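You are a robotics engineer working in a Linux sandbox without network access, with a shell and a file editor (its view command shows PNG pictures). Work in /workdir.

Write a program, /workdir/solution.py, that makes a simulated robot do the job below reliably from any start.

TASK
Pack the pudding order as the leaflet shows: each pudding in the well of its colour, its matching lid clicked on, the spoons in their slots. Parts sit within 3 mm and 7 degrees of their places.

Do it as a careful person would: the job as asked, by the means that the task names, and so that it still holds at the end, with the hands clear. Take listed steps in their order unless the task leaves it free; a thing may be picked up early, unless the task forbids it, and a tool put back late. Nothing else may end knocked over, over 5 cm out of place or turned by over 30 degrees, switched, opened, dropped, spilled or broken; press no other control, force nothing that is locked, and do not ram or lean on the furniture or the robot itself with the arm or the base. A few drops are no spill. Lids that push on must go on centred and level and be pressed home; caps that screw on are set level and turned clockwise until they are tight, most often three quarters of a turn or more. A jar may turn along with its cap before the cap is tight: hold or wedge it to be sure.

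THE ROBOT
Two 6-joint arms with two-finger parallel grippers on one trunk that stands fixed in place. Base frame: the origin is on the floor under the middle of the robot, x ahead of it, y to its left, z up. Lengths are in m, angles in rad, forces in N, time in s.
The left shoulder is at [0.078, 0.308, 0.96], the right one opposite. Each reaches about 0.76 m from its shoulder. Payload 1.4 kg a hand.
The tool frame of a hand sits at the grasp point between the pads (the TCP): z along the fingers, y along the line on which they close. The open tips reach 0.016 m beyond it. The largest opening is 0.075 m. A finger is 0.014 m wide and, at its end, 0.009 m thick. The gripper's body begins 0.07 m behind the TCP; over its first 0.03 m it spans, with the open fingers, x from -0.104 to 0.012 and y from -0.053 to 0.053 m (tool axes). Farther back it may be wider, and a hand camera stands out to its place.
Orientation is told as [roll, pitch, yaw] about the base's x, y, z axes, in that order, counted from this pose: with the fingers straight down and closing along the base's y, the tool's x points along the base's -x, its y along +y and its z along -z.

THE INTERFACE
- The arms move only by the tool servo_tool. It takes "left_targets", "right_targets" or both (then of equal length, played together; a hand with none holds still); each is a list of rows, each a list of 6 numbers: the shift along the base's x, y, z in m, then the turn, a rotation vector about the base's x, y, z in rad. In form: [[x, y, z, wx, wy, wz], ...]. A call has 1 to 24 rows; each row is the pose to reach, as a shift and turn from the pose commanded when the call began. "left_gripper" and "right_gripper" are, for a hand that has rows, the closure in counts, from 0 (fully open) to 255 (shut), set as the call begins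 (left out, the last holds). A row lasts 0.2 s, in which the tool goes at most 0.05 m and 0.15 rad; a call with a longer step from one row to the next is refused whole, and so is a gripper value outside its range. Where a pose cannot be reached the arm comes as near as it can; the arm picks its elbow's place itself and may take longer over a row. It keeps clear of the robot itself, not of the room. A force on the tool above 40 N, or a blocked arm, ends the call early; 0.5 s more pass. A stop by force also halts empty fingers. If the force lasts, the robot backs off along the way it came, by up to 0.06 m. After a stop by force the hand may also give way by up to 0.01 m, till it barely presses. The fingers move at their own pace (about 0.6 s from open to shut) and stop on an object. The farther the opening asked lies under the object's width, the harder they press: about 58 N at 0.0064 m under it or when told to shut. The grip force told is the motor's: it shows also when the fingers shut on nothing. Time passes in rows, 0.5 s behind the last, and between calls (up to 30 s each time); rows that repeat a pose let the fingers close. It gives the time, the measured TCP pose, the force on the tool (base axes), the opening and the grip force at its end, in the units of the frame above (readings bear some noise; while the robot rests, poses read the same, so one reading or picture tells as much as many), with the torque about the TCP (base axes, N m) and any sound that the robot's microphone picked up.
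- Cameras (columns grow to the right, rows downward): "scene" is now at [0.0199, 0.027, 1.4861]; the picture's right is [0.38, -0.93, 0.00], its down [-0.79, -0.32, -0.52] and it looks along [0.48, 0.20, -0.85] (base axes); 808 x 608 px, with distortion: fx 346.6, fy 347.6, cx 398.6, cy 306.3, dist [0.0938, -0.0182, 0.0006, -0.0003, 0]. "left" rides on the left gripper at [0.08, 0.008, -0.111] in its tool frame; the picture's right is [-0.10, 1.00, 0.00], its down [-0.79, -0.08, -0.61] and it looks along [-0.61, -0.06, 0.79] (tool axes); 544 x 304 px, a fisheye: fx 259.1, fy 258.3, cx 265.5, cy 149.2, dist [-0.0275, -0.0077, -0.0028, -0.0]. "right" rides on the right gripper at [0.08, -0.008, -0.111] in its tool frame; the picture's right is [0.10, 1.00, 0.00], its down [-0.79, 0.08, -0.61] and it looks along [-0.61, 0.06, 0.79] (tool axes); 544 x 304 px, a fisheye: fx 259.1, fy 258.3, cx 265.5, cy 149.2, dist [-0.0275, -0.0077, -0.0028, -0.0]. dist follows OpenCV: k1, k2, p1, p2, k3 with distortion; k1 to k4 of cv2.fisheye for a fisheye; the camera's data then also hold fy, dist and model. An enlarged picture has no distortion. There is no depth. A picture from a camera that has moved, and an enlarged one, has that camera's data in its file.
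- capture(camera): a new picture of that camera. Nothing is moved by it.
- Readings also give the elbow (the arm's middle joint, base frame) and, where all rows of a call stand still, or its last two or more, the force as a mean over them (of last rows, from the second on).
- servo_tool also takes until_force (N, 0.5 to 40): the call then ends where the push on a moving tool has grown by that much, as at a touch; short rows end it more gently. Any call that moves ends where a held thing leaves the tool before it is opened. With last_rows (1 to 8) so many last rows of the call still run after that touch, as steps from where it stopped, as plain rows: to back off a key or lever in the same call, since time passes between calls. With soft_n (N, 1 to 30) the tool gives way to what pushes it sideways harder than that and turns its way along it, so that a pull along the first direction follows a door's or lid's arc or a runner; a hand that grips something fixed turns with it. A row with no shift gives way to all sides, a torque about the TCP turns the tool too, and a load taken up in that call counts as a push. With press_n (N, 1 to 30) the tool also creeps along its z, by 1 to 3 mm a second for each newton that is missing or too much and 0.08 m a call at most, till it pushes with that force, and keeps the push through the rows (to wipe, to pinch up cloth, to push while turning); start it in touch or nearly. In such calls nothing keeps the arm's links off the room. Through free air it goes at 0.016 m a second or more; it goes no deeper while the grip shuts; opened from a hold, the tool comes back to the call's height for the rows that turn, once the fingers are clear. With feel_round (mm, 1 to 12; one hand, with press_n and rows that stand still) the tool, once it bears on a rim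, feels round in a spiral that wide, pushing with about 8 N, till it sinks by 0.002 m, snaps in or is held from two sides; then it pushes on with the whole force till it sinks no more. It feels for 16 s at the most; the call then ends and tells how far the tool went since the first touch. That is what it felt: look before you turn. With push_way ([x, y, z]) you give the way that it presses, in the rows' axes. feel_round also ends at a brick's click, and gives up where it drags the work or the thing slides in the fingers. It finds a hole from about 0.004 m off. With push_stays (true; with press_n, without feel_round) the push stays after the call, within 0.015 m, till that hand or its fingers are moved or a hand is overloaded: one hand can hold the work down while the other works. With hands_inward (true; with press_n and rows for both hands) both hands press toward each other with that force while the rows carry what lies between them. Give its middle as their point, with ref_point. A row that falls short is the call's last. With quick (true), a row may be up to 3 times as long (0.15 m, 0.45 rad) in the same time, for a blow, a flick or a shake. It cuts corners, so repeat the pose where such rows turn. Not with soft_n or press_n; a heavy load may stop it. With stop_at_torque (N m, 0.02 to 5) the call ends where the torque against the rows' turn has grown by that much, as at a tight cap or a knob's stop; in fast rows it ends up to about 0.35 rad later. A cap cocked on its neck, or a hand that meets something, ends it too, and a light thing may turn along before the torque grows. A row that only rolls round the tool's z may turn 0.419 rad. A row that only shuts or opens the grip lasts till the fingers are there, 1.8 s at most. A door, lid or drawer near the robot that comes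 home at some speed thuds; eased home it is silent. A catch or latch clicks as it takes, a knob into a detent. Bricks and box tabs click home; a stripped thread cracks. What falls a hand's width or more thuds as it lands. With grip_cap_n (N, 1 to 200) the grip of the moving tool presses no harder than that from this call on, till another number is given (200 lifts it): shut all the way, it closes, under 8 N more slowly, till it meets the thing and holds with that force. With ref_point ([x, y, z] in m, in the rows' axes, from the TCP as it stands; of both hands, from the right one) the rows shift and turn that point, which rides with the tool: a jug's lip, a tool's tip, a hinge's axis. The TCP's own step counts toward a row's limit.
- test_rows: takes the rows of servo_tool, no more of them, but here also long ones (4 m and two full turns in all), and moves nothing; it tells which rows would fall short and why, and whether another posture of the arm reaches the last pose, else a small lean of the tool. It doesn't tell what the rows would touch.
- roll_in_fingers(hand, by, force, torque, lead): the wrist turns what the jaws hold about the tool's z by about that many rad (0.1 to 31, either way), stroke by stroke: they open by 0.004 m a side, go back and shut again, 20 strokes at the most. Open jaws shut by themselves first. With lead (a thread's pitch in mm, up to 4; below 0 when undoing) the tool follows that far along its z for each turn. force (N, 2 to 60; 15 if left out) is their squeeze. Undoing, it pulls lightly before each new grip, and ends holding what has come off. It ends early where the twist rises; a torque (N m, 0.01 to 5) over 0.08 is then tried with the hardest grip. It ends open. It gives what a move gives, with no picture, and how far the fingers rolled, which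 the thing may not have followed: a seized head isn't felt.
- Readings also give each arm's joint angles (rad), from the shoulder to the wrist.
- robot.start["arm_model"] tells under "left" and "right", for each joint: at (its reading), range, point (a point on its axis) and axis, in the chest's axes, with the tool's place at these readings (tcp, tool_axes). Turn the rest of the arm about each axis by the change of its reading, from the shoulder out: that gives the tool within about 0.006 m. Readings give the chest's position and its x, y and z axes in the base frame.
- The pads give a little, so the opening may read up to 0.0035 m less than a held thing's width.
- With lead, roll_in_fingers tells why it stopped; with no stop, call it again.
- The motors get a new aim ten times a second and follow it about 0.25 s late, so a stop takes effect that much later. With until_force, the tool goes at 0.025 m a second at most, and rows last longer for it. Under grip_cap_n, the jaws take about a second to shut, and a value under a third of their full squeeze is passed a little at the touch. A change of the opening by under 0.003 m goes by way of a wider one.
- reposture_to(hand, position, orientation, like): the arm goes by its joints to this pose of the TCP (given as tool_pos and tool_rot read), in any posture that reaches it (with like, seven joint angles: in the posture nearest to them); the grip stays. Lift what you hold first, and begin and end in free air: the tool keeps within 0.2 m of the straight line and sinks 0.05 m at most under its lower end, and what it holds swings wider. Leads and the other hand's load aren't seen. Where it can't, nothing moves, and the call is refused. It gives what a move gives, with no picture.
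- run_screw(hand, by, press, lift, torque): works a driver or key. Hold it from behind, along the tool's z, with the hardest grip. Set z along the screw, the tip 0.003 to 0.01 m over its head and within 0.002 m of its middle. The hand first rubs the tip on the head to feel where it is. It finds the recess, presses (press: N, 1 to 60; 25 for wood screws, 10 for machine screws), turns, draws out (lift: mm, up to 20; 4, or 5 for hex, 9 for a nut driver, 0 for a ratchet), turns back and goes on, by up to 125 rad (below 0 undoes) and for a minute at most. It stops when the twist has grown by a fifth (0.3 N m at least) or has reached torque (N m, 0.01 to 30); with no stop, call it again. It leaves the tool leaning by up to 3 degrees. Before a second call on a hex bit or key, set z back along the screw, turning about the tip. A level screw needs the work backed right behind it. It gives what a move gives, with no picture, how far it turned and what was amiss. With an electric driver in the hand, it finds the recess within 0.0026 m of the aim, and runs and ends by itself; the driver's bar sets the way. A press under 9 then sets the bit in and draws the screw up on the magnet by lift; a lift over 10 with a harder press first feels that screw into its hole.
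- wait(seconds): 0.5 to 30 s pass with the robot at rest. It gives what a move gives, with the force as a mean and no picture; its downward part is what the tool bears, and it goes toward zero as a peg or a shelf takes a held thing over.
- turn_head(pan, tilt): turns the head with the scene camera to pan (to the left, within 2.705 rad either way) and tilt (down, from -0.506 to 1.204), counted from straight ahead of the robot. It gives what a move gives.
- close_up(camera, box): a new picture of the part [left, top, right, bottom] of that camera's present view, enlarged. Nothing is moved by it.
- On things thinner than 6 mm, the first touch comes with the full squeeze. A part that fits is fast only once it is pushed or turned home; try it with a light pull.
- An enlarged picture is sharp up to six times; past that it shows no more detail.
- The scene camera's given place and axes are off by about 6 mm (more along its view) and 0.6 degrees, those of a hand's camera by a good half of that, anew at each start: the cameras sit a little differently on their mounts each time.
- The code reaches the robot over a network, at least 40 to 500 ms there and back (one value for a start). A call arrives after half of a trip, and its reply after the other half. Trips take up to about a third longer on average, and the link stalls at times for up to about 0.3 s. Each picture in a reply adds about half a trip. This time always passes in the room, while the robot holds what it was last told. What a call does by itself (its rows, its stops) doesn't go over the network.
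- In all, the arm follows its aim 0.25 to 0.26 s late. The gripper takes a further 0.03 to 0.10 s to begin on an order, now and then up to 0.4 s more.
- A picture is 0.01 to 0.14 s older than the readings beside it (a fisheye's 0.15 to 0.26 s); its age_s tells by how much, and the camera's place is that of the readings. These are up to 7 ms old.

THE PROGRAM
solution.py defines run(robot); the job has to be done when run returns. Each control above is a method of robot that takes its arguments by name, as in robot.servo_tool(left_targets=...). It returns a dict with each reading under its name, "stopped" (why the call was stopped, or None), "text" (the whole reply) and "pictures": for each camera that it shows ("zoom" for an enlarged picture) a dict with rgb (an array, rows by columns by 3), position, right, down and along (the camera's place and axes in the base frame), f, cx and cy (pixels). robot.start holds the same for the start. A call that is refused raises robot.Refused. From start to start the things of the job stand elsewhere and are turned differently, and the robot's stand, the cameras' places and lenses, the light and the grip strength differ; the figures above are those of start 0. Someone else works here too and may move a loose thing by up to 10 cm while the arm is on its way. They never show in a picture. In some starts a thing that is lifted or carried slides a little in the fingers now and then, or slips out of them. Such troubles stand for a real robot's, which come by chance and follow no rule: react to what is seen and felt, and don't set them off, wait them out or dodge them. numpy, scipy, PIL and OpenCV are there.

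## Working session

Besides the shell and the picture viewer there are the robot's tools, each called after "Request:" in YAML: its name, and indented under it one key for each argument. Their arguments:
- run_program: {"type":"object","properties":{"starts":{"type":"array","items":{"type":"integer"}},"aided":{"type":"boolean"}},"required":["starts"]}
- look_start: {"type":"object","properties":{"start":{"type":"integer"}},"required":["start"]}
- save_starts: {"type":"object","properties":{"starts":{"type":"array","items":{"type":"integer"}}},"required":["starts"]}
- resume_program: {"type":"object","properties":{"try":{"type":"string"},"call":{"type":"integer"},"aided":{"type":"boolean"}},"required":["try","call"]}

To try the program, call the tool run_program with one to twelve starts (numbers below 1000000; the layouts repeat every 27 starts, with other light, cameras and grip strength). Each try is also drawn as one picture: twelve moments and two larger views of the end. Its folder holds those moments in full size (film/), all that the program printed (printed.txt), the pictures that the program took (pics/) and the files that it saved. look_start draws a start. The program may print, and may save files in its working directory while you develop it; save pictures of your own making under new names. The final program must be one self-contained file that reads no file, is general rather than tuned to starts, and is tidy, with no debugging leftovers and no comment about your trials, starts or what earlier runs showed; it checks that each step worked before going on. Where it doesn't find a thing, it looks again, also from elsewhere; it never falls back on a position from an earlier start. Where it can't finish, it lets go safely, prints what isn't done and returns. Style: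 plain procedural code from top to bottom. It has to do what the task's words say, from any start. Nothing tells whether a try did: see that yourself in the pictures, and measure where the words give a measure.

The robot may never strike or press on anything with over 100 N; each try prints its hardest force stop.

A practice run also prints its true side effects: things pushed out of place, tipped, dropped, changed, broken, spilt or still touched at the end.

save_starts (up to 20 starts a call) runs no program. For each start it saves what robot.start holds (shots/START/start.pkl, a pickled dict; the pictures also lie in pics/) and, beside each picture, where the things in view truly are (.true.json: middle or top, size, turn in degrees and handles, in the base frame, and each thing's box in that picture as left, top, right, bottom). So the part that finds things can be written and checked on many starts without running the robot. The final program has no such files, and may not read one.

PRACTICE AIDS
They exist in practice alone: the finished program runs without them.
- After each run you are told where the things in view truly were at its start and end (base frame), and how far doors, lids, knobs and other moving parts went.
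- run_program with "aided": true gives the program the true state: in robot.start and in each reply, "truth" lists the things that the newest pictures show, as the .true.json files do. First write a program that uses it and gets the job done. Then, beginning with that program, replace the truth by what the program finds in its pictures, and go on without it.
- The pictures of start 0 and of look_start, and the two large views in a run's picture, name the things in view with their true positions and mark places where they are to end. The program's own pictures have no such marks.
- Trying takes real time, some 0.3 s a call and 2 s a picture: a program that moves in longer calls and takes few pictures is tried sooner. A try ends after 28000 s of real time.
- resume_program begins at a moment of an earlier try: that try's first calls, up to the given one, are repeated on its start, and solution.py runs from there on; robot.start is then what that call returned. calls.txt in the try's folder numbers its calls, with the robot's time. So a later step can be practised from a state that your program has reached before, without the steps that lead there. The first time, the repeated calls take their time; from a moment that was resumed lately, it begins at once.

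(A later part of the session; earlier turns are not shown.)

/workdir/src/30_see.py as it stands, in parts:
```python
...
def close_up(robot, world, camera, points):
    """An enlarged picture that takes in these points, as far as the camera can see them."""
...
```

View /workdir/tmp/a.png

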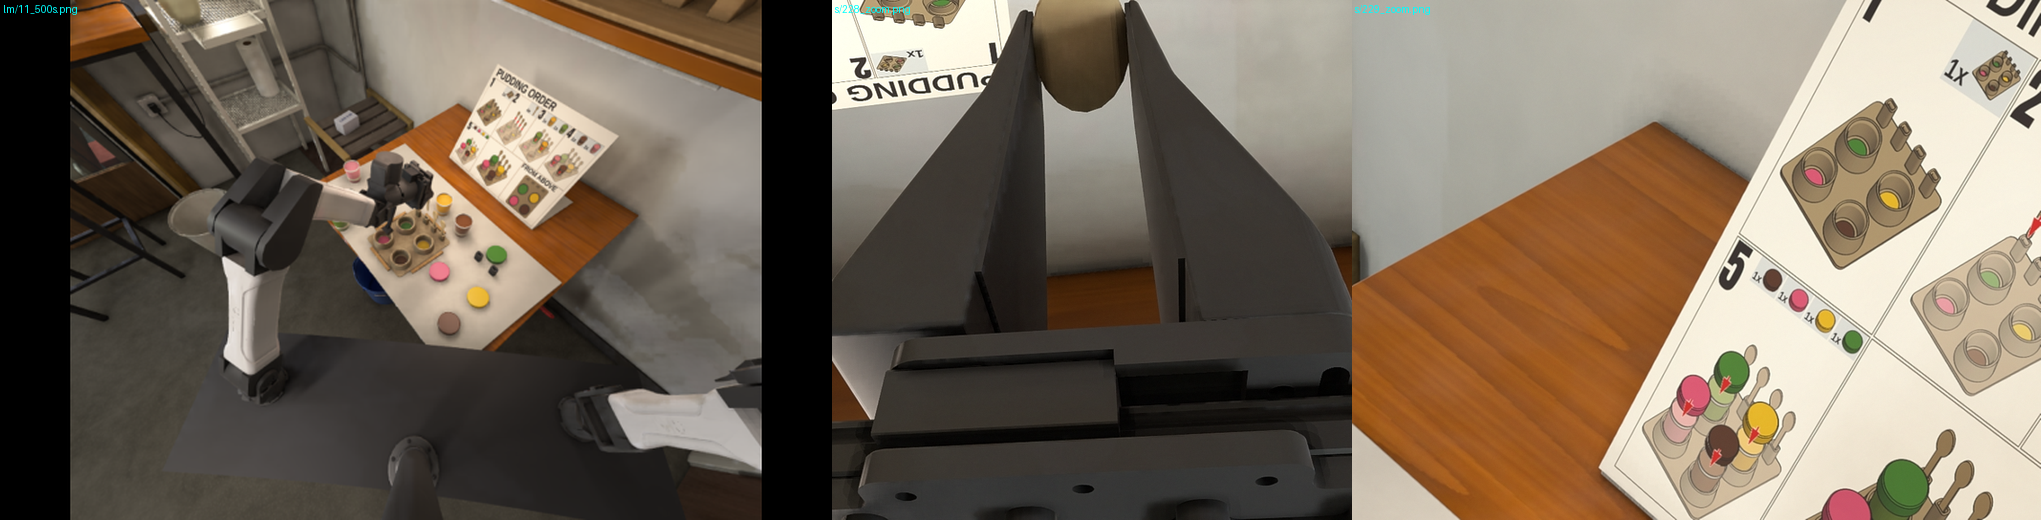

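```bash
cd /workdir; cp -r src old/src_035; cat reach.py; cat liftstat.py | head -30
```

```text
from dev import *
FL=dict(green='matcha',yellow='mango',pink='berry',brown='cocoa')
def truth_things(T):
    sp=[t for t in T if 'spoon' in t['name']]; R=turn(UP*np.radians(sp[0]['yaw']+90)); c=np.mean([t['centre'] for t in sp],0)-R@[0.13,0,0]; c[2]=BOARD_Z
    P={**carrier_poses(pose_of(c,R)),**board_poses(pose_of(c,R))}
    for i in range(4): P['spoon',i]=P['stand',i]
    for t in T:
        n=t['name'].split()
        if n[-1]=='pudding': P['cup',n[0]]=pose_of([*t['centre'][:2],BOARD_Z])
        if n[-1]=='lid': P['lid',FL[n[0]]]=pose_of([*t['centre'][:2],BOARD_Z])
    return P
def truth_world(s):
    w=new_world(pickle.load(open(f'shots/{s}/start.pkl','rb')))
    w['poses'].update(truth_things(json.load(open(f'shots/{s}/pics/000_scene.true.json'))['things']))
    for n in named(w['poses'],*PARTS): w['holder'][n]=('stand',n[1]) if n[0]=='spoon' else None
    return w
def spr(p):
    v=[arm_posture(q['arm'],(q['site']['pose']@q['turn']@q['grasp']['tool'])[None])['spare'][0]*1000 for q in (p['pick'],p['put'])]
    return f'({v[0]:.0f},{v[1]:.0f})' if min(v)<25 else ''
def d(p):
    if p['cost']==np.inf: return 'NONE'
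    g=p['pick']['grasp']; R=g['tool']; t=round(np.degrees(np.arccos(-R[2,2])))
    return f"{p['pick']['arm'][0]}{t}{'E%d'%round(np.degrees(heading(R))) if g['width']==0.022 else ''}{'s%d'%round(-R[0,3]*1000) if p['name'][0]=='cup' and R[0,3] else ''}:{p['cost']:.0f}{spr(p)}"
def do(w,n,h,out):
    for k in range(4):
        p=plan_transfer(w,n,h); m=p['name']; out.append(('' if m==n else f'[{m[0]}{m[1]}]')+d(p))
        s=p['put']['site'] if p['cost']<np.inf else site_in(w['poses'],h)
        w['poses'][m],w['holder'][m]=s['pose'],s['holder']
        if s['holder']==h: break
        out[-1]+='>>'
if __name__=='__main__':
  for s in eval(sys.argv[1]):
    w=truth_world(s); out=[]; t=time.time(); sp=[('spoon',i) for i in range(4)]; sl=[('slot',i) for i in range(4)]
    while sp:
        a,b=next_spoon(w,sp,sl); out.append(f'{a[1]}>{b[1]}'); do(w,a,b,out); sp.remove(a); sl.remove(b)
    t1=time.time()-t
    for k,h in(('cup','well'),('lid','cup')):
        out.append('|')
        for f in WELLS:
            if (k,f) in w['poses'] and (h,f) in w['poses']: do(w,(k,f),(h,f),out)
    print(s,' '.join(out),round(t1),round(time.time()-t),flush=True)
import sys,re,glob,numpy as np
for f in sorted(sum([glob.glob(f'runs/{r}_*/say.txt') for r in sys.argv[2:]],[])):
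    L=open(f).read().split('\n'); i=0
    while i<len(L):
        if 'PICK '+sys.argv[1] in L[i]:
            head=L[i].split('PICK')[1].split(); j=i+1; steps=[]; on=False
            while j<len(L) and 'PUT' not in L[j] and 'PICK' not in L[j] and 'RAISE' not in L[j]:
                if on and 'servo' in L[j]:
                    m=eval(re.search(r'miss (\[.*?\])',L[j]).group(1)); steps.append(m)
                if "': 255" in L[j]: on=True
                j+=1
            if steps:
                c=np.cumsum(np.array(steps)[:,2]).min()
                if c<float(-12): print(f.split('/')[1],*head[:4],'cost',head[7],head[8],'lag',round(c),' '.join(f'({np.hypot(m[0],m[1]):.0f},{m[2]:.0f})' for m in steps))
            i=j-1
        i+=1
```

```bash
cd /workdir; python3 liftstat.py spoon 030 031 033 034 035 | cut -c1-170; echo; python3 liftstat.py cup 034 035 | awk '{print $10}' | sort -n | head -5 | xargs
```

```text
030_start149 spoon:0 r 65 0.003 cost 0.3 stand:0 lag -12 (0,-11) (1,-1) (0,-0)
030_start174 spoon:3 l 70 0.022 cost 0.2 stand:1 lag -13 (1,-13) (2,0) (2,2)
030_start95 spoon:3 r 65 0.003 cost 0.4 stand:0 lag -12 (2,-8) (2,-5) (1,2)
031_start113 spoon:3 l 40 0.003 cost 4.3 stand:1 lag -18 (1,-10) (4,-8)
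031_start176 spoon:0 r 65 0.003 cost 0.4 stand:0 lag -13 (1,-13) (1,4) (2,-1)
031_start203 spoon:0 r 65 0.003 cost 0.4 stand:0 lag -12 (1,-7) (2,-4) (1,-1)
033_start111 spoon:3 l 60 0.022 cost 7.0 stand:0 lag -89 (2,-19) (2,-17) (3,-19) (3,-19) (6,-15) (11,71)
033_start203 spoon:0 r 65 0.003 cost 0.3 stand:0 lag -12 (1,-9) (2,-2) (0,-2)
033_start228 spoon:3 l 70 0.022 cost 0.3 stand:1 lag -15 (1,-15) (1,3) (0,-3)
035_start235 spoon:3 r 77 0.003 cost 5.3 stand:0 lag -13 (1,-11) (0,0) (0,-2)
035_start244 spoon:3 r 65 0.003 cost 0.1 stand:0 lag -13 (1,-10) (1,0) (1,-3)
035_start246 spoon:0 r 65 0.003 cost 0.1 stand:1 lag -14 (1,-10) (1,-1) (1,-3)
035_start246 spoon:3 l 70 0.022 cost 0.2 stand:0 lag -96 (3,-17) (2,-19) (3,-18) (4,-19) (4,-24)

-29 -26 -26 -25 -25
```

```bash
cd /workdir; cat > solution.py <<'E'
import numpy as np
from scipy.spatial.transform import Rotation as R
def run(robot):
    def ax(r): return R.from_euler("xyz",r["left_tool_rot"])
    r=s=robot.wait(seconds=0.5); p0=np.array(s["left_tool_pos"]); h=-1
    for k in range(16):
        p=np.array(r["left_tool_pos"]); g,h=p[2]-p0[2]-h,p[2]-p0[2]
        if h>0.036: break
        goal=h+0.02 if h<0.013 else 0.05
        if g<0.005 and h<0.028: goal=h+0.004
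        d=np.r_[p0+[0,0,goal]-p,(ax(s)*ax(r).inv()).as_rotvec()]
        r=robot.servo_tool(left_targets=[(d*x).tolist() for x in ((0.33,0.66,1) if goal-h>0.01 else (0.5,1))])
        print(k,(1000*d[:3]).round(1),np.degrees(d[3:]).round(1),'->',(1000*(r["left_tool_pos"]-p0)).round(1),r["left_wrist_force"],r["stopped"])
    t=robot.close_up(camera="scene",box=[200,20,700,400]).get("truth",[])
    print([(x["centre"],x["tilt"]) for x in t if "spoon" in x["name"] and x["centre"][0]>0.65])
E
```

```text
(no output)
```

Request:
resume_program:
  try: "035_start246"
  call: 149
  aided: true

```text
start 246: the program ran to its end; ended at 417 s after 5 calls; force stops 0; side effects: pudding spoon is still touched; picture: runs/038_start246/film.png
truly, at the start (base frame, m): matcha pudding middle [0.534, 0.173, 0.778], turned -135.0 degrees; mango pudding middle [0.776, 0.122, 0.778], turned -46.0 degrees; berry pudding middle [0.587, 0.287, 0.778], turned -77.0 degrees; cocoa pudding middle [0.639, 0.147, 0.778], turned 117.0 degrees; birch spoon middle [0.714, 0.064, 0.795], turned -135.0 degrees; birch spoon middle [0.672, 0.021, 0.795], turned -135.0 degrees; birch spoon middle [0.417, -0.233, 0.795], turned -135.0 degrees; birch spoon middle [0.375, -0.276, 0.795], turned -135.0 degrees; green pudding lid middle [0.332, -0.172, 0.755], turned -73.0 degrees; yellow pudding lid middle [0.533, -0.21, 0.755], turned 67.0 degrees; pink pudding lid middle [0.371, -0.365, 0.755], turned -147.0 degrees; brown pudding lid middle [0.297, -0.318, 0.755], turned -33.0 degrees; pulp carrier middle [0.453, -0.014, 0.764], turned -135.0 degrees; pudding board middle [0.491, -0.053, 0.758], turned -135.0 degrees
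truly, at the end (base frame, m): matcha pudding middle [0.534, 0.173, 0.778], turned -135.0 degrees; mango pudding middle [0.776, 0.122, 0.778], turned -46.0 degrees; berry pudding middle [0.587, 0.287, 0.778], turned -77.0 degrees; cocoa pudding middle [0.246, -0.083, 0.778], turned 54.0 degrees; birch spoon middle [0.716, 0.063, 0.845], turned -135.0 degrees; birch spoon middle [0.557, -0.03, 0.799], turned -135.0 degrees; birch spoon middle [0.502, -0.089, 0.799], turned -134.0 degrees; birch spoon middle [0.472, -0.116, 0.8], turned -134.0 degrees; green pudding lid middle [0.332, -0.172, 0.755], turned -73.0 degrees; yellow pudding lid middle [0.533, -0.21, 0.755], turned 67.0 degrees; pink pudding lid middle [0.371, -0.365, 0.755], turned -147.0 degrees; brown pudding lid middle [0.297, -0.318, 0.755], turned -33.0 degrees; pudding board middle [0.491, -0.053, 0.758], turned -135.0 degrees; pulp carrier middle [0.454, -0.013, 0.764], turned -135.0 degrees; pudding order leaflet middle [0.791, -0.235, 0.873], turned -139.0 degrees
0 [ 0.  0. 20.] [0. 0. 0.] -> [-1.   0.7 11.3] [-2.3, -0.2, -0.5] None
1 [ 1.  -0.7 20. ] [-0.2 -0.7  0.1] -> [-1.3  0.7 26.4] [-2.6, 0.6, -1.2] None
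2 [ 1.3 -0.7 23.6] [-0.2 -0.8 -0.1] -> [ 0.9 -1.1 51.7] [1.1, -0.1, -2.3] None
[([0.716, 0.063, 0.845], 2)]
```

```bash
cd /workdir; cat > tmp/jam.py <<'E'
import numpy as np
from scipy.spatial.transform import Rotation as R
def run(robot):
    def ax(r): return R.from_euler("xyz",r["left_tool_rot"])
    def go(d,n=2): return robot.servo_tool(left_targets=[(np.array(d)*(i+1)/n).tolist() for i in range(n)])
    s=robot.wait(seconds=0.5); A=ax(s).as_matrix()@np.diag([-1.,1,-1]); out=A[:,2]*[1,1,0]; out/=np.linalg.norm(out); home=s
    for pre,pitch,mode in CASES:
        r=s=go(np.r_[out*pre,A[:,1]*pitch]); p0=np.array(s["left_tool_pos"]); h=-1; log=[]; lead=0; aside=np.zeros(6)
        for k in range(9):
            p=np.array(r["left_tool_pos"]); g,h=p[2]-p0[2]-h,p[2]-p0[2]
            if h>0.009 or (mode=="old" and k==2): break
            d=np.r_[p0+[0,0,h+0.02]-p,(ax(s)*ax(r).inv()).as_rotvec()]
            if g<0.005 and mode!="old":
                d[2]=0.004
                if mode=="over":
                    if not aside.any(): aside=d*[1,1,0,1,1,1]
                    d+=aside
            r=go(d,3); q=r["left_tool_pos"]-p0; log.append(f"({1000*q@out:.1f},{1000*q[2]:.0f},{np.degrees((ax(r)*ax(s).inv()).as_rotvec()@A[:,1]):.1f})")
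        print(pre,pitch,mode,*log)
        for k in range(5):
            d=np.r_[np.array(home["left_tool_pos"])-r["left_tool_pos"],(ax(home)*ax(r).inv()).as_rotvec()]; r=go(0.8*d)
CASES=[(0,0,"old"),(-0.006,0,"old"),(-0.006,0,"new"),(-0.006,0,"over"),(0.006,0,"new"),(0.006,0,"over"),(-0.01,0,"new"),(-0.01,0,"over")]
E
cp tmp/jam.py solution.py
```

```text
(no output)
```

Request:
resume_program:
  try: "035_start246"
  call: 149

```text
start 246: the program ran to its end; ended at 547 s after 96 calls; force stops 0; side effects: pudding spoon is still touched; picture: runs/039_start246/film.png
truly, at the start (base frame, m): matcha pudding middle [0.534, 0.173, 0.778], turned -135.0 degrees; mango pudding middle [0.776, 0.122, 0.778], turned -46.0 degrees; berry pudding middle [0.587, 0.287, 0.778], turned -77.0 degrees; cocoa pudding middle [0.639, 0.147, 0.778], turned 117.0 degrees; birch spoon middle [0.714, 0.064, 0.795], turned -135.0 degrees; birch spoon middle [0.672, 0.021, 0.795], turned -135.0 degrees; birch spoon middle [0.417, -0.233, 0.795], turned -135.0 degrees; birch spoon middle [0.375, -0.276, 0.795], turned -135.0 degrees; green pudding lid middle [0.332, -0.172, 0.755], turned -73.0 degrees; yellow pudding lid middle [0.533, -0.21, 0.755], turned 67.0 degrees; pink pudding lid middle [0.371, -0.365, 0.755], turned -147.0 degrees; brown pudding lid middle [0.297, -0.318, 0.755], turned -33.0 degrees; pulp carrier middle [0.453, -0.014, 0.764], turned -135.0 degrees; pudding board middle [0.491, -0.053, 0.758], turned -135.0 degrees
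truly, at the end (base frame, m): matcha pudding middle [0.533, 0.174, 0.778], turned -135.0 degrees; mango pudding middle [0.776, 0.122, 0.778], turned -46.0 degrees; berry pudding middle [0.586, 0.288, 0.778], turned -77.0 degrees; cocoa pudding middle [0.246, -0.083, 0.778], turned 54.0 degrees; birch spoon middle [0.709, 0.072, 0.794], turned -136.0 degrees; birch spoon middle [0.557, -0.03, 0.799], turned -135.0 degrees; birch spoon middle [0.502, -0.088, 0.799], turned -134.0 degrees; birch spoon middle [0.472, -0.116, 0.8], turned -134.0 degrees; green pudding lid middle [0.332, -0.172, 0.755], turned -73.0 degrees; yellow pudding lid middle [0.532, -0.209, 0.755], turned 67.0 degrees; pink pudding lid middle [0.371, -0.365, 0.755], turned -147.0 degrees; brown pudding lid middle [0.297, -0.318, 0.755], turned -33.0 degrees; pudding board middle [0.491, -0.052, 0.758], turned -135.0 degrees; pulp carrier middle [0.454, -0.013, 0.764], turned -135.0 degrees; pudding order leaflet middle [0.791, -0.235, 0.873], turned -139.0 degrees; box board middle [0.728, -0.29, 0.584], turned -135.0 degrees
0 0 old (-1.6,6,0.8) (0.2,27,0.5)
-0.006 0 old (-2.0,2,1.4) (-2.6,3,1.8)
-0.006 0 new (-0.9,18,0.1)
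-0.006 0 over (-1.0,1,1.0) (-1.6,1,1.0) (-1.3,2,0.0) (-0.8,2,-0.3) (-0.2,5,-1.0) (2.2,15,-2.2)
0.006 0 new (-2.7,3,0.7) (-2.8,3,1.0) (-3.0,2,1.0) (-1.4,3,1.0) (-2.7,2,0.5) (-0.8,2,0.6) (-1.1,3,0.3) (-0.1,4,0.5) (-1.0,3,0.3)
0.006 0 over (-1.4,3,1.0) (-1.7,2,0.4) (-1.3,2,-0.3) (0.2,6,-0.3) (0.5,7,-0.5) (0.6,7,-0.4) (0.9,7,-0.5) (1.1,8,-0.6) (0.8,8,-0.7)
-0.01 0 new (-0.7,2,1.1) (-1.4,2,1.4) (-1.2,3,1.2) (-1.7,3,0.6) (-1.6,4,0.5) (-1.5,5,0.9) (-1.5,5,0.5) (-1.2,6,0.4) (-0.9,6,0.3)
-0.01 0 over (-5.4,1,2.2) (-2.3,-0,0.1) (3.8,-1,-1.5) (5.8,0,-1.9) (5.2,1,-1.8) (5.1,0,-1.8) (4.7,0,-1.6) (-2.1,-13,0.6) (1.2,-22,-0.5)
```

```bash
cd /workdir; cat > tmp/jam.py <<'E'
import numpy as np
from scipy.spatial.transform import Rotation as R
def run(robot):
    def ax(r): return R.from_euler("xyz",r["left_tool_rot"])
    def go(d,n=2,**k): return robot.servo_tool(left_targets=[(np.array(d)*(i+1)/n).tolist() for i in range(n)],**k)
    home=robot.wait(seconds=0.5); A=ax(home).as_matrix()@np.diag([-1.,1,-1]); out=A[:,2]*[1,1,0]; out/=np.linalg.norm(out); H=np.array(home["left_tool_pos"])
    def to(p,r,n):
        for k in range(n): r=go(0.8*np.r_[p-r["left_tool_pos"],(ax(home)*ax(r).inv()).as_rotvec()])
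        return r
    for pre,mode,force in CASES:
        r=go(np.zeros(6),1,left_gripper=105,grip_cap_n=200); r=to(H+[0,0,0.012],r,2); r=to(H,r,3)
        r=go(np.zeros(6),1,left_gripper=255,grip_cap_n=force)
        r=s=go(np.r_[out*pre,0,0,0]); p0=np.array(s["left_tool_pos"]); h=-1; log=[]
        for k in range(7):
            p=np.array(r["left_tool_pos"]); g,h=p[2]-p0[2]-h,p[2]-p0[2]
            if h>0.008: break
            d=np.r_[p0+[0,0,h+0.016]-p,(ax(s)*ax(r).inv()).as_rotvec()]
            if g<0.005: d[2]=0.003
            if mode=="over": d[:3]+=out*0.003*(k>0)
            if mode=="ff": d[:3]+=out*0.004
            if mode=="pitch": d[3:]-=A[:,1]*0.02
            r=go(d,3); q=r["left_tool_pos"]-p0; log.append(f"({1000*q@out:.1f},{1000*q[2]:.0f},{np.degrees((ax(r)*ax(s).inv()).as_rotvec()@A[:,1]):.1f})")
        print(pre,mode,force,r["left_gripper_width"],*log)
        if r["left_tool_pos"][2]-H[2]>0.026: r=to(H+[0,0,0.034],r,3); r=to(H+[0,0,0.015],r,2)
CASES=[(p,m,f) for p in (-0.004,0,-0.007,0.004) for m,f in (("new",18),("over",18),("ff",18),("pitch",18),("new",9))]
E
cp tmp/jam.py solution.py
```

```text
(no output)
```

Request:
resume_program:
  try: "035_start246"
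  call: 149

```text
start 246: the program ran to its end; ended at 760 s after 232 calls; force stops 0; side effects: pudding spoon is still touched; picture: runs/040_start246/film.png
truly, at the start (base frame, m): matcha pudding middle [0.534, 0.173, 0.778], turned -135.0 degrees; mango pudding middle [0.776, 0.122, 0.778], turned -46.0 degrees; berry pudding middle [0.587, 0.287, 0.778], turned -77.0 degrees; cocoa pudding middle [0.639, 0.147, 0.778], turned 117.0 degrees; birch spoon middle [0.714, 0.064, 0.795], turned -135.0 degrees; birch spoon middle [0.672, 0.021, 0.795], turned -135.0 degrees; birch spoon middle [0.417, -0.233, 0.795], turned -135.0 degrees; birch spoon middle [0.375, -0.276, 0.795], turned -135.0 degrees; green pudding lid middle [0.332, -0.172, 0.755], turned -73.0 degrees; yellow pudding lid middle [0.533, -0.21, 0.755], turned 67.0 degrees; pink pudding lid middle [0.371, -0.365, 0.755], turned -147.0 degrees; brown pudding lid middle [0.297, -0.318, 0.755], turned -33.0 degrees; pulp carrier middle [0.453, -0.014, 0.764], turned -135.0 degrees; pudding board middle [0.491, -0.053, 0.758], turned -135.0 degrees
truly, at the end (base frame, m): matcha pudding middle [0.534, 0.174, 0.778], turned -135.0 degrees; mango pudding middle [0.776, 0.122, 0.778], turned -46.0 degrees; berry pudding middle [0.586, 0.287, 0.778], turned -77.0 degrees; cocoa pudding middle [0.246, -0.083, 0.778], turned 54.0 degrees; birch spoon middle [0.716, 0.064, 0.805], turned -135.0 degrees; birch spoon middle [0.557, -0.03, 0.799], turned -135.0 degrees; birch spoon middle [0.502, -0.088, 0.799], turned -134.0 degrees; birch spoon middle [0.472, -0.116, 0.8], turned -134.0 degrees; green pudding lid middle [0.332, -0.172, 0.755], turned -73.0 degrees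; yellow pudding lid middle [0.532, -0.21, 0.755], turned 67.0 degrees; pink pudding lid middle [0.371, -0.365, 0.755], turned -147.0 degrees; brown pudding lid middle [0.297, -0.318, 0.755], turned -33.0 degrees; pudding board middle [0.491, -0.053, 0.758], turned -135.0 degrees; pulp carrier middle [0.454, -0.013, 0.764], turned -135.0 degrees; pudding order leaflet middle [0.791, -0.235, 0.873], turned -139.0 degrees; box board middle [0.728, -0.29, 0.584], turned -135.0 degrees
-0.004 new 18 0.021 (-1.1,2,0.9) (-1.3,1,0.8) (-1.6,1,0.7) (-1.4,2,0.3) (-1.0,3,0.4) (-1.1,3,0.6) (-0.9,4,0.5)
-0.004 over 18 0.021 (-2.2,1,0.8) (-1.5,1,1.7) (4.2,13,-0.7)
-0.004 ff 18 0.0208 (0.2,4,1.1) (1.7,9,0.9)
-0.004 pitch 18 0.0206 (-2.7,2,-0.2) (-2.6,1,-0.2) (-2.2,1,-0.2) (1.2,11,-2.1)
-0.004 new 9 0.021 (-2.5,4,1.1) (-1.2,9,0.4)
0 new 18 0.0208 (-1.5,6,0.4) (-0.8,21,0.6)
0 over 18 0.0209 (-0.8,7,0.5) (1.1,20,0.5)
0 ff 18 0.0211 (1.3,6,0.6) (3.7,20,0.3)
0 pitch 18 0.0209 (-1.5,9,-0.6)
0 new 9 0.0212 (-0.4,5,0.6) (-0.9,7,0.5) (-0.9,9,0.3)
-0.007 new 18 0.0208 (-0.8,1,0.7) (-1.0,1,1.0) (-0.7,1,0.6) (-1.0,2,0.7) (-1.2,2,0.6) (-0.8,2,0.4) (-1.4,3,0.4)
-0.007 over 18 0.0209 (-2.3,1,1.0) (-1.6,2,1.7) (3.2,10,-0.1)
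-0.007 ff 18 0.0207 (-0.3,2,1.2) (0.6,1,1.3) (5.8,12,-0.4)
-0.007 pitch 18 0.0207 (-1.2,1,-0.5) (-1.6,1,-0.3) (-2.0,2,-0.3) (-0.9,2,-0.4) (-0.9,2,-0.7) (-1.1,3,-1.0) (-0.4,5,-1.0)
-0.007 new 9 0.0214 (-1.5,2,0.7) (-1.4,2,0.8) (-1.7,2,1.0) (-1.4,2,0.8) (0.5,9,-0.8)
0.004 new 18 0.0209 (-0.1,3,0.7) (-0.1,10,0.3)
0.004 over 18 0.0206 (0.5,5,0.4) (0.9,6,0.6) (1.8,8,0.5)
0.004 ff 18 0.0207 (0.7,3,0.8) (1.2,3,0.9) (1.7,4,0.9) (2.8,5,0.5) (2.1,4,0.6) (2.3,4,0.5) (3.0,5,0.4)
0.004 pitch 18 0.0208 (-0.3,4,-0.4) (-0.8,8,-1.0) (-0.6,9,-1.1)
0.004 new 9 0.0211 (-0.4,4,0.5) (-0.1,8,0.3) (0.1,11,0.1)
```

```bash
cd /workdir && cat build.sh && wc -l src/*.py && ./build.sh && cat src/10_head.py src/35_arm.py
```

```text
#!/bin/bash
# build.sh [final]
if [ "$1" = final ]; then cat src/*.py > solution.py; else cat src/*.py dbg.py $1 > solution.py; fi
python3 -m py_compile solution.py && wc -l solution.py
  164 src/10_head.py
  136 src/20_shapes.py
  259 src/30_see.py
  125 src/35_arm.py
  254 src/40_find.py
  263 src/50_plan.py
  125 src/60_move.py
  326 src/70_job.py
 1652 total
1739 solution.py
"""Pack the pudding order in the leaflet's order: spoons, back puddings, front puddings, lids.

Every part is located by fitting a model of its edges to close-up pictures. The same fits tell how far
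each hand truly is from its readings, so all goals are worked out as true poses (4x4 matrices in the
base frame) and turned into readings only when an arm moves. Things are named by pairs such as
("cup", "mango"), and world["poses"] holds the pose of each thing whose place is known.
"""
import collections
import functools
import itertools

import cv2
import numpy as np
from scipy.spatial.transform import Rotation

# The kit, in metres. A part's frame has its origin in the middle of its foot and z up. The carrier's x points
# from the wells to the spoon slots. The board's frame is that of the carrier as it is first found.
BOARD_Z, DECK_Z = 0.748, 0.895
BOARD_X, BOARD_Y = (-0.155, 0.265), (-0.38, 0.38)
LEAFLET_X, SHELF_X, SHELF_Z = 0.30, 0.20, 1.243
FLOOR = 0.004
WELLS = {"matcha": (0.0255, 0.046), "mango": (0.0255, -0.046), "cocoa": (-0.0625, -0.046), "berry": (-0.0625, 0.046)}
SLOTS = [(0.0873, y) for y in (0.06, 0.02, -0.02, -0.06)]
STANDS = [(0.13, y) for y in (0.24, 0.18, -0.18, -0.24)]
HEIGHT = {"cup": 0.060, "lid": 0.014, "spoon": 0.095, "well": 0.028, "slot": 0.032, "stand": 0.028, "plate": 0.009}
LID_SEAT = 0.053
BOARD_PULL = 0.043
PARTS, ROUND = ("spoon", "cup", "lid"), ("cup", "lid")
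CARRIER = ("plate", "well", "slot")
PLATE, BOARD = ("plate", "carrier"), ("board", "kit")
HOME = {"spoon": "slot", "cup": "well", "lid": "cup"}
ORDER = [("spoon", number) for number in range(4)] + [(kind, flavour) for kind in ("cup", "lid") for flavour in WELLS]

# Solid shapes as stacks of rounded blocks: half length, half width, corner radius, bore, bottom, top.
BLOCKS = {"cup": [(0, 0, 0.023, 0, 0, 0.02), (0, 0, 0.025, 0, 0.02, 0.045), (0, 0, 0.027, 0, 0.045, 0.06)],
          "lid": [(0, 0, 0.03, 0, 0, 0.014)],
          "spoon": [(0, 0.003, 0.0015, 0, 0, 0.066), (0, 0.0095, 0.0015, 0, 0.066, 0.095)],
          "well": [(0, 0, 0.033, 0.0228, 0, 0.015), (0, 0, 0.031, 0.0228, 0.015, 0.028)],
          "slot": [(0.0035, 0.0068, 0.003, 0, 0, 0.032)],
          "stand": [(0.0045, 0.0078, 0.003, 0, 0, 0.028)],
          "plate": [(0.115, 0.103, 0, 0, 0, 0.009)],
          "deck": [(0.16, 0.43, 0, 0, 0, DECK_Z)],
          "base": [(0, 0, 0.08, 0, -0.1, 0.045)]}

# Colours as the logarithm of red, green and blue over those of the board.
COLOURS = {("cup", "matcha"): (-0.52, -0.30, -0.97), ("cup", "mango"): (0.06, -0.16, -1.22),
           ("cup", "berry"): (-0.08, -0.49, -0.33), ("cup", "cocoa"): (-0.55, -0.91, -1.16),
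           ("lid", "matcha"): (-0.84, -0.35, -1.01), ("lid", "mango"): (0.09, -0.10, -1.09),
           ("lid", "berry"): (0.10, -0.61, -0.26), ("lid", "cocoa"): (-0.70, -0.98, -1.08),
           ("well", "matcha"): (-1.03, -0.69, -1.15), ("well", "mango"): (-0.22, -0.40, -1.25),
           ("well", "berry"): (-0.37, -1.00, -0.72), ("well", "cocoa"): (-1.01, -1.24, -1.34),
           PLATE: (-0.19, -0.28, -0.44)}

# The arm: link lengths, the wrist's place in the tool frame, the joints' ranges and how far off they may read.
ARMS = ("left", "right")
ARM_BASE = {"left": np.array([0.06, 0.3, 0.96]), "right": np.array([0.06, -0.3, 0.96])}
SHOULDER_OUT, UPPER_ARM, FOREARM, WRIST_LINK = 0.02, 0.264, 0.2522, 0.074
WRIST_IN_TOOL, CAMERA_IN_TOOL = np.array([-0.044, 0.0, -0.166]), np.array([0.08, 0.0, -0.111])
JOINT_LOW = np.array([-2.5, -1.536, 0.035, -1.536, -1.536, -2.059])
JOINT_HIGH = np.array([2.5, 2.059, 3.054, 1.536, 1.536, 2.059])
JOINT_DOUBT = np.array([0.008, 0.011, 0.017, 0.047, 0.028, 0.035])
RESTING_PLACE = np.array([0.25, 0.0, 0.01])
FULL_OPENING, EMPTY_OPENING = 0.075, 0.0009
LIGHT_GRIP, FULL_GRIP = 18, 200
POINTING_DOWN = np.diag([-1.0, 1.0, -1.0])
UP = np.array([0.0, 0.0, 1.0])


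# ---------------------------------------------------------------- poses

def turn(vector):
    return Rotation.from_rotvec(vector).as_matrix()


def turn_vector(matrix):
    return Rotation.from_matrix(matrix).as_rotvec()


def length(vectors):
    return np.linalg.norm(vectors, axis=-1)


def unit(vectors):
    return vectors / (length(vectors)[..., None] + 1e-12)


def wrapped(angle):
    return (angle + np.pi) % (2 * np.pi) - np.pi


def pose_of(position=(0, 0, 0), axes=np.eye(3)):
    pose = np.eye(4)
    pose[:3, :3], pose[:3, 3] = axes, position
    return pose


def squared_up(pose):
    return pose_of(pose[:3, 3], turn(turn_vector(pose[:3, :3])))


def spin(angle):
    return pose_of(axes=turn(UP * angle))


def inverse(pose):
    return pose_of(-pose[:3, 3] @ pose[:3, :3], pose[:3, :3].T)


def placed(pose, points):
    return np.asarray(points) @ pose[:3, :3].T + pose[:3, 3]


def seen_from(pose, points):
    return (points - pose[:3, 3]) @ pose[:3, :3]


def shifted(poses, shift):
    poses = poses.copy()
    poses[..., :3, 3] += shift
    return poses


def nudged(poses, twists):
    """The poses after a shift and a turn about their own origins, both in base axes."""
    poses = shifted(poses, twists[..., :3])
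    poses[..., :3, :3] = turn(twists[..., 3:]) @ poses[..., :3, :3]
    return poses


def twist_between(start, end):
    return np.r_[end[:3, 3] - start[:3, 3], turn_vector(end[:3, :3] @ start[:3, :3].T)]


def heading(pose):
    return np.arctan2(-pose[0, 1], pose[1, 1])


def lean(pose):
    return np.arccos(np.clip(pose[2, 2], -1, 1))


def tool_axes(yaw, tilt):
    """Fingers down, then tilted forward about the line on which they close, then turned about the vertical."""
    return turn(UP * yaw) @ turn([0, -tilt, 0]) @ POINTING_DOWN


def named(poses, *kinds):
    return [name for name in poses if name[0] in kinds]


def middle(poses, name):
    return placed(poses[name], UP * HEIGHT.get(name[0], 0) / 2)


def site_in(poses, holder):
    """A site is a pose for a part and what holds it there; None stands for the board."""
    height = {"stand": 0.0, "slot": FLOOR, "well": FLOOR, "cup": LID_SEAT}[holder[0]]
    return {"pose": poses[holder] @ pose_of(UP * height), "holder": holder}


def site_on_board(place):
    return {"pose": pose_of([*place[:2], BOARD_Z]), "holder": None}


# ---------------------------------------------------------------- the arms and their errors

def arm_posture(arm, tools):
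    """For an array of tool poses: the joint angles, the reach that is left over, and each joint's axis and place."""
    tool_x, tool_z = tools[:, :3, 0], tools[:, :3, 2]
    wrist = tools[:, :3, 3] + tools[:, :3, :3] @ WRIST_IN_TOOL
    outward = unit((wrist - ARM_BASE[arm]) * (1, 1, 0))
    sideways = np.cross(UP, outward)

    def raised(angle):
        return np.sin(angle)[:, None] * outward + np.cos(angle)[:, None] * UP

    pitch = np.arctan2((tool_z * outward).sum(1), tool_z[:, 2]) % (2 * np.pi)
    swing = np.arcsin(np.clip((tool_z * sideways).sum(1), -1, 1))
    unrolled = raised(pitch + np.pi / 2)
    roll = np.arctan2((tool_x * np.cross(tool_z, unrolled)).sum(1), (tool_x * unrolled).sum(1))
    near_end, far_end = ARM_BASE[arm] + SHOULDER_OUT * outward, wrist - WRIST_LINK * raised(pitch)
    span = far_end - near_end
    bend = np.arccos(np.clip((length(span) ** 2 - UPPER_ARM ** 2 - FOREARM ** 2) / (2 * UPPER_ARM * FOREARM), -1, 1))
    shoulder = (np.arctan2((span * outward).sum(1), span[:, 2])
                - np.arctan2(FOREARM * np.sin(bend), UPPER_ARM + FOREARM * np.cos(bend)))
    elbow = bend + 0.24
    return {"joints": np.c_[np.arctan2(outward[:, 1], outward[:, 0]), shoulder, elbow, pitch - shoulder - elbow, swing, roll],
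            "spare": UPPER_ARM + FOREARM - length(span),
            "axes": np.stack(np.broadcast_arrays(UP, sideways, sideways, sideways, unrolled, tool_z), 1),
            "places": np.stack(np.broadcast_arrays(ARM_BASE[arm], near_end, near_end + UPPER_ARM * raised(shoulder),
                                                   far_end, wrist, wrist), 1)}


def error_modes(arm, tools):
    """Twists of the tool, each of a likely size, that come from an offset in a joint, the hand or the base.
    The position reads truest where the arm rests, so the shifts from a joint's offset count from there."""
    tools = np.concatenate([tools, [pose_of(ARM_BASE[arm] + RESTING_PLACE, POINTING_DOWN)]])
    posture = arm_posture(arm, tools)
    axes = posture["axes"] * JOINT_DOUBT[:, None]
    shifts = np.cross(axes, tools[:, None, :3, 3] - posture["places"])
    modes = np.zeros((len(tools), 12, 6))
    modes[:, :6] = np.dstack([shifts - shifts[-1], axes])
    modes[:, 6:9, 3:] = 0.012 * tools[:, :3, :3].transpose(0, 2, 1)
    modes[:, 9:, :3] = 0.005 * np.eye(3)
    return modes[:-1]


def trust_in_last_look(hand, readings):
    apart = (length(readings[:, :3, 3] - hand["seen at"][:3, 3]) / 0.25) ** 2
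    return np.exp(-apart - ((readings[:, :3, :3] - hand["seen at"][:3, :3]) ** 2).sum((1, 2)) / 3)


def reading_error(world, arm, readings):
    """The twists that lead from readings to true poses: a model fitted to all looks, plus the last one's rest."""
    hand = world[arm]
    return (np.linalg.solve(hand["normal"], hand["pull"]) @ error_modes(arm, readings)
            + trust_in_last_look(hand, readings)[:, None] * hand["rest"])


def reading_for(world, arm, tools):
    return nudged(tools, -reading_error(world, arm, tools))


def learn_error(world, arm, true_pose):
    hand = world[arm]
    error, modes = twist_between(hand["reading"], true_pose), error_modes(arm, hand["reading"][None])[0]
    weighted = modes / np.repeat([0.003, 0.008], 3) ** 2
    hand["normal"], hand["pull"] = hand["normal"] + weighted @ modes.T, hand["pull"] + weighted @ error
    hand["rest"], hand["seen at"] = error - np.linalg.solve(hand["normal"], hand["pull"]) @ modes, hand["reading"]


def doubt(world, arm):
    """How far off the hand's estimated pose may be: a shift and a turn."""
    hand = world[arm]
    modes = error_modes(arm, hand["reading"][None])[0]
    spread = np.sqrt(np.diag(modes.T @ np.linalg.solve(hand["normal"], modes))).reshape(2, 3).max(1)
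    return np.hypot(spread, np.array([0.005, 0.012]) * (1 - 0.6 * trust_in_last_look(hand, hand["reading"][None])))


def fingers(arm):
    return [("finger", (arm, side)) for side in (1, -1)]


def refresh(world):
    """Put the hands, and all that rides on them, where the readings say they truly are."""
    poses = world["poses"]
    for arm in ARMS:
        hand = world[arm]
        tool = nudged(hand["reading"], reading_error(world, arm, hand["reading"][None])[0])
        poses["hand", arm], poses["camera", arm] = tool, tool @ hand["mount"]
        for name in fingers(arm):
            poses[name] = tool @ pose_of([0, name[1][1] * max(hand["opening"], 0.003) / 2, 0])
        if hand["holds"]:
            poses[hand["holds"]] = tool @ hand["grip"]


def read_pose(reply, arm):
    axes = Rotation.from_euler("xyz", reply[arm + "_tool_rot"]).as_matrix() @ POINTING_DOWN
    return pose_of(reply[arm + "_tool_pos"], axes)


def take_readings(world, reply):
    for arm in ARMS:
        world[arm].update(reading=read_pose(reply, arm), opening=reply[arm + "_gripper_width"])
    refresh(world)


def forget(world, name):
    """Note that a part is not where it was thought to be."""
    world["poses"].pop(name, None)
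    world["holder"].pop(name, None)
    world["done"].discard(name)


def new_world(start):
    """All that is known of the room. "holder" tells what a part sits in or on, and "hidden" holds the parts
    that are out of the scene camera's sight."""
    world = {"poses": {("deck", "robot"): np.eye(4), ("camera", "scene"): camera_pose(start["pictures"]["scene"])},
             "holder": {}, "done": set(), "snapped": set(), "hidden": set(), "failed": [],
             "scene error": np.eye(4), "board drawn": False}
    for arm in ARMS:
        world["poses"]["base", arm] = pose_of(ARM_BASE[arm])
        mount = inverse(read_pose(start, arm)) @ camera_pose(start["pictures"][arm])
        world[arm] = {"mount": mount, "calibrated": False, "normal": np.eye(12), "pull": np.zeros(12),
                      "rest": np.zeros(6), "seen at": np.eye(4), "holds": None, "grip": None}
    take_readings(world, start)
    return world
```

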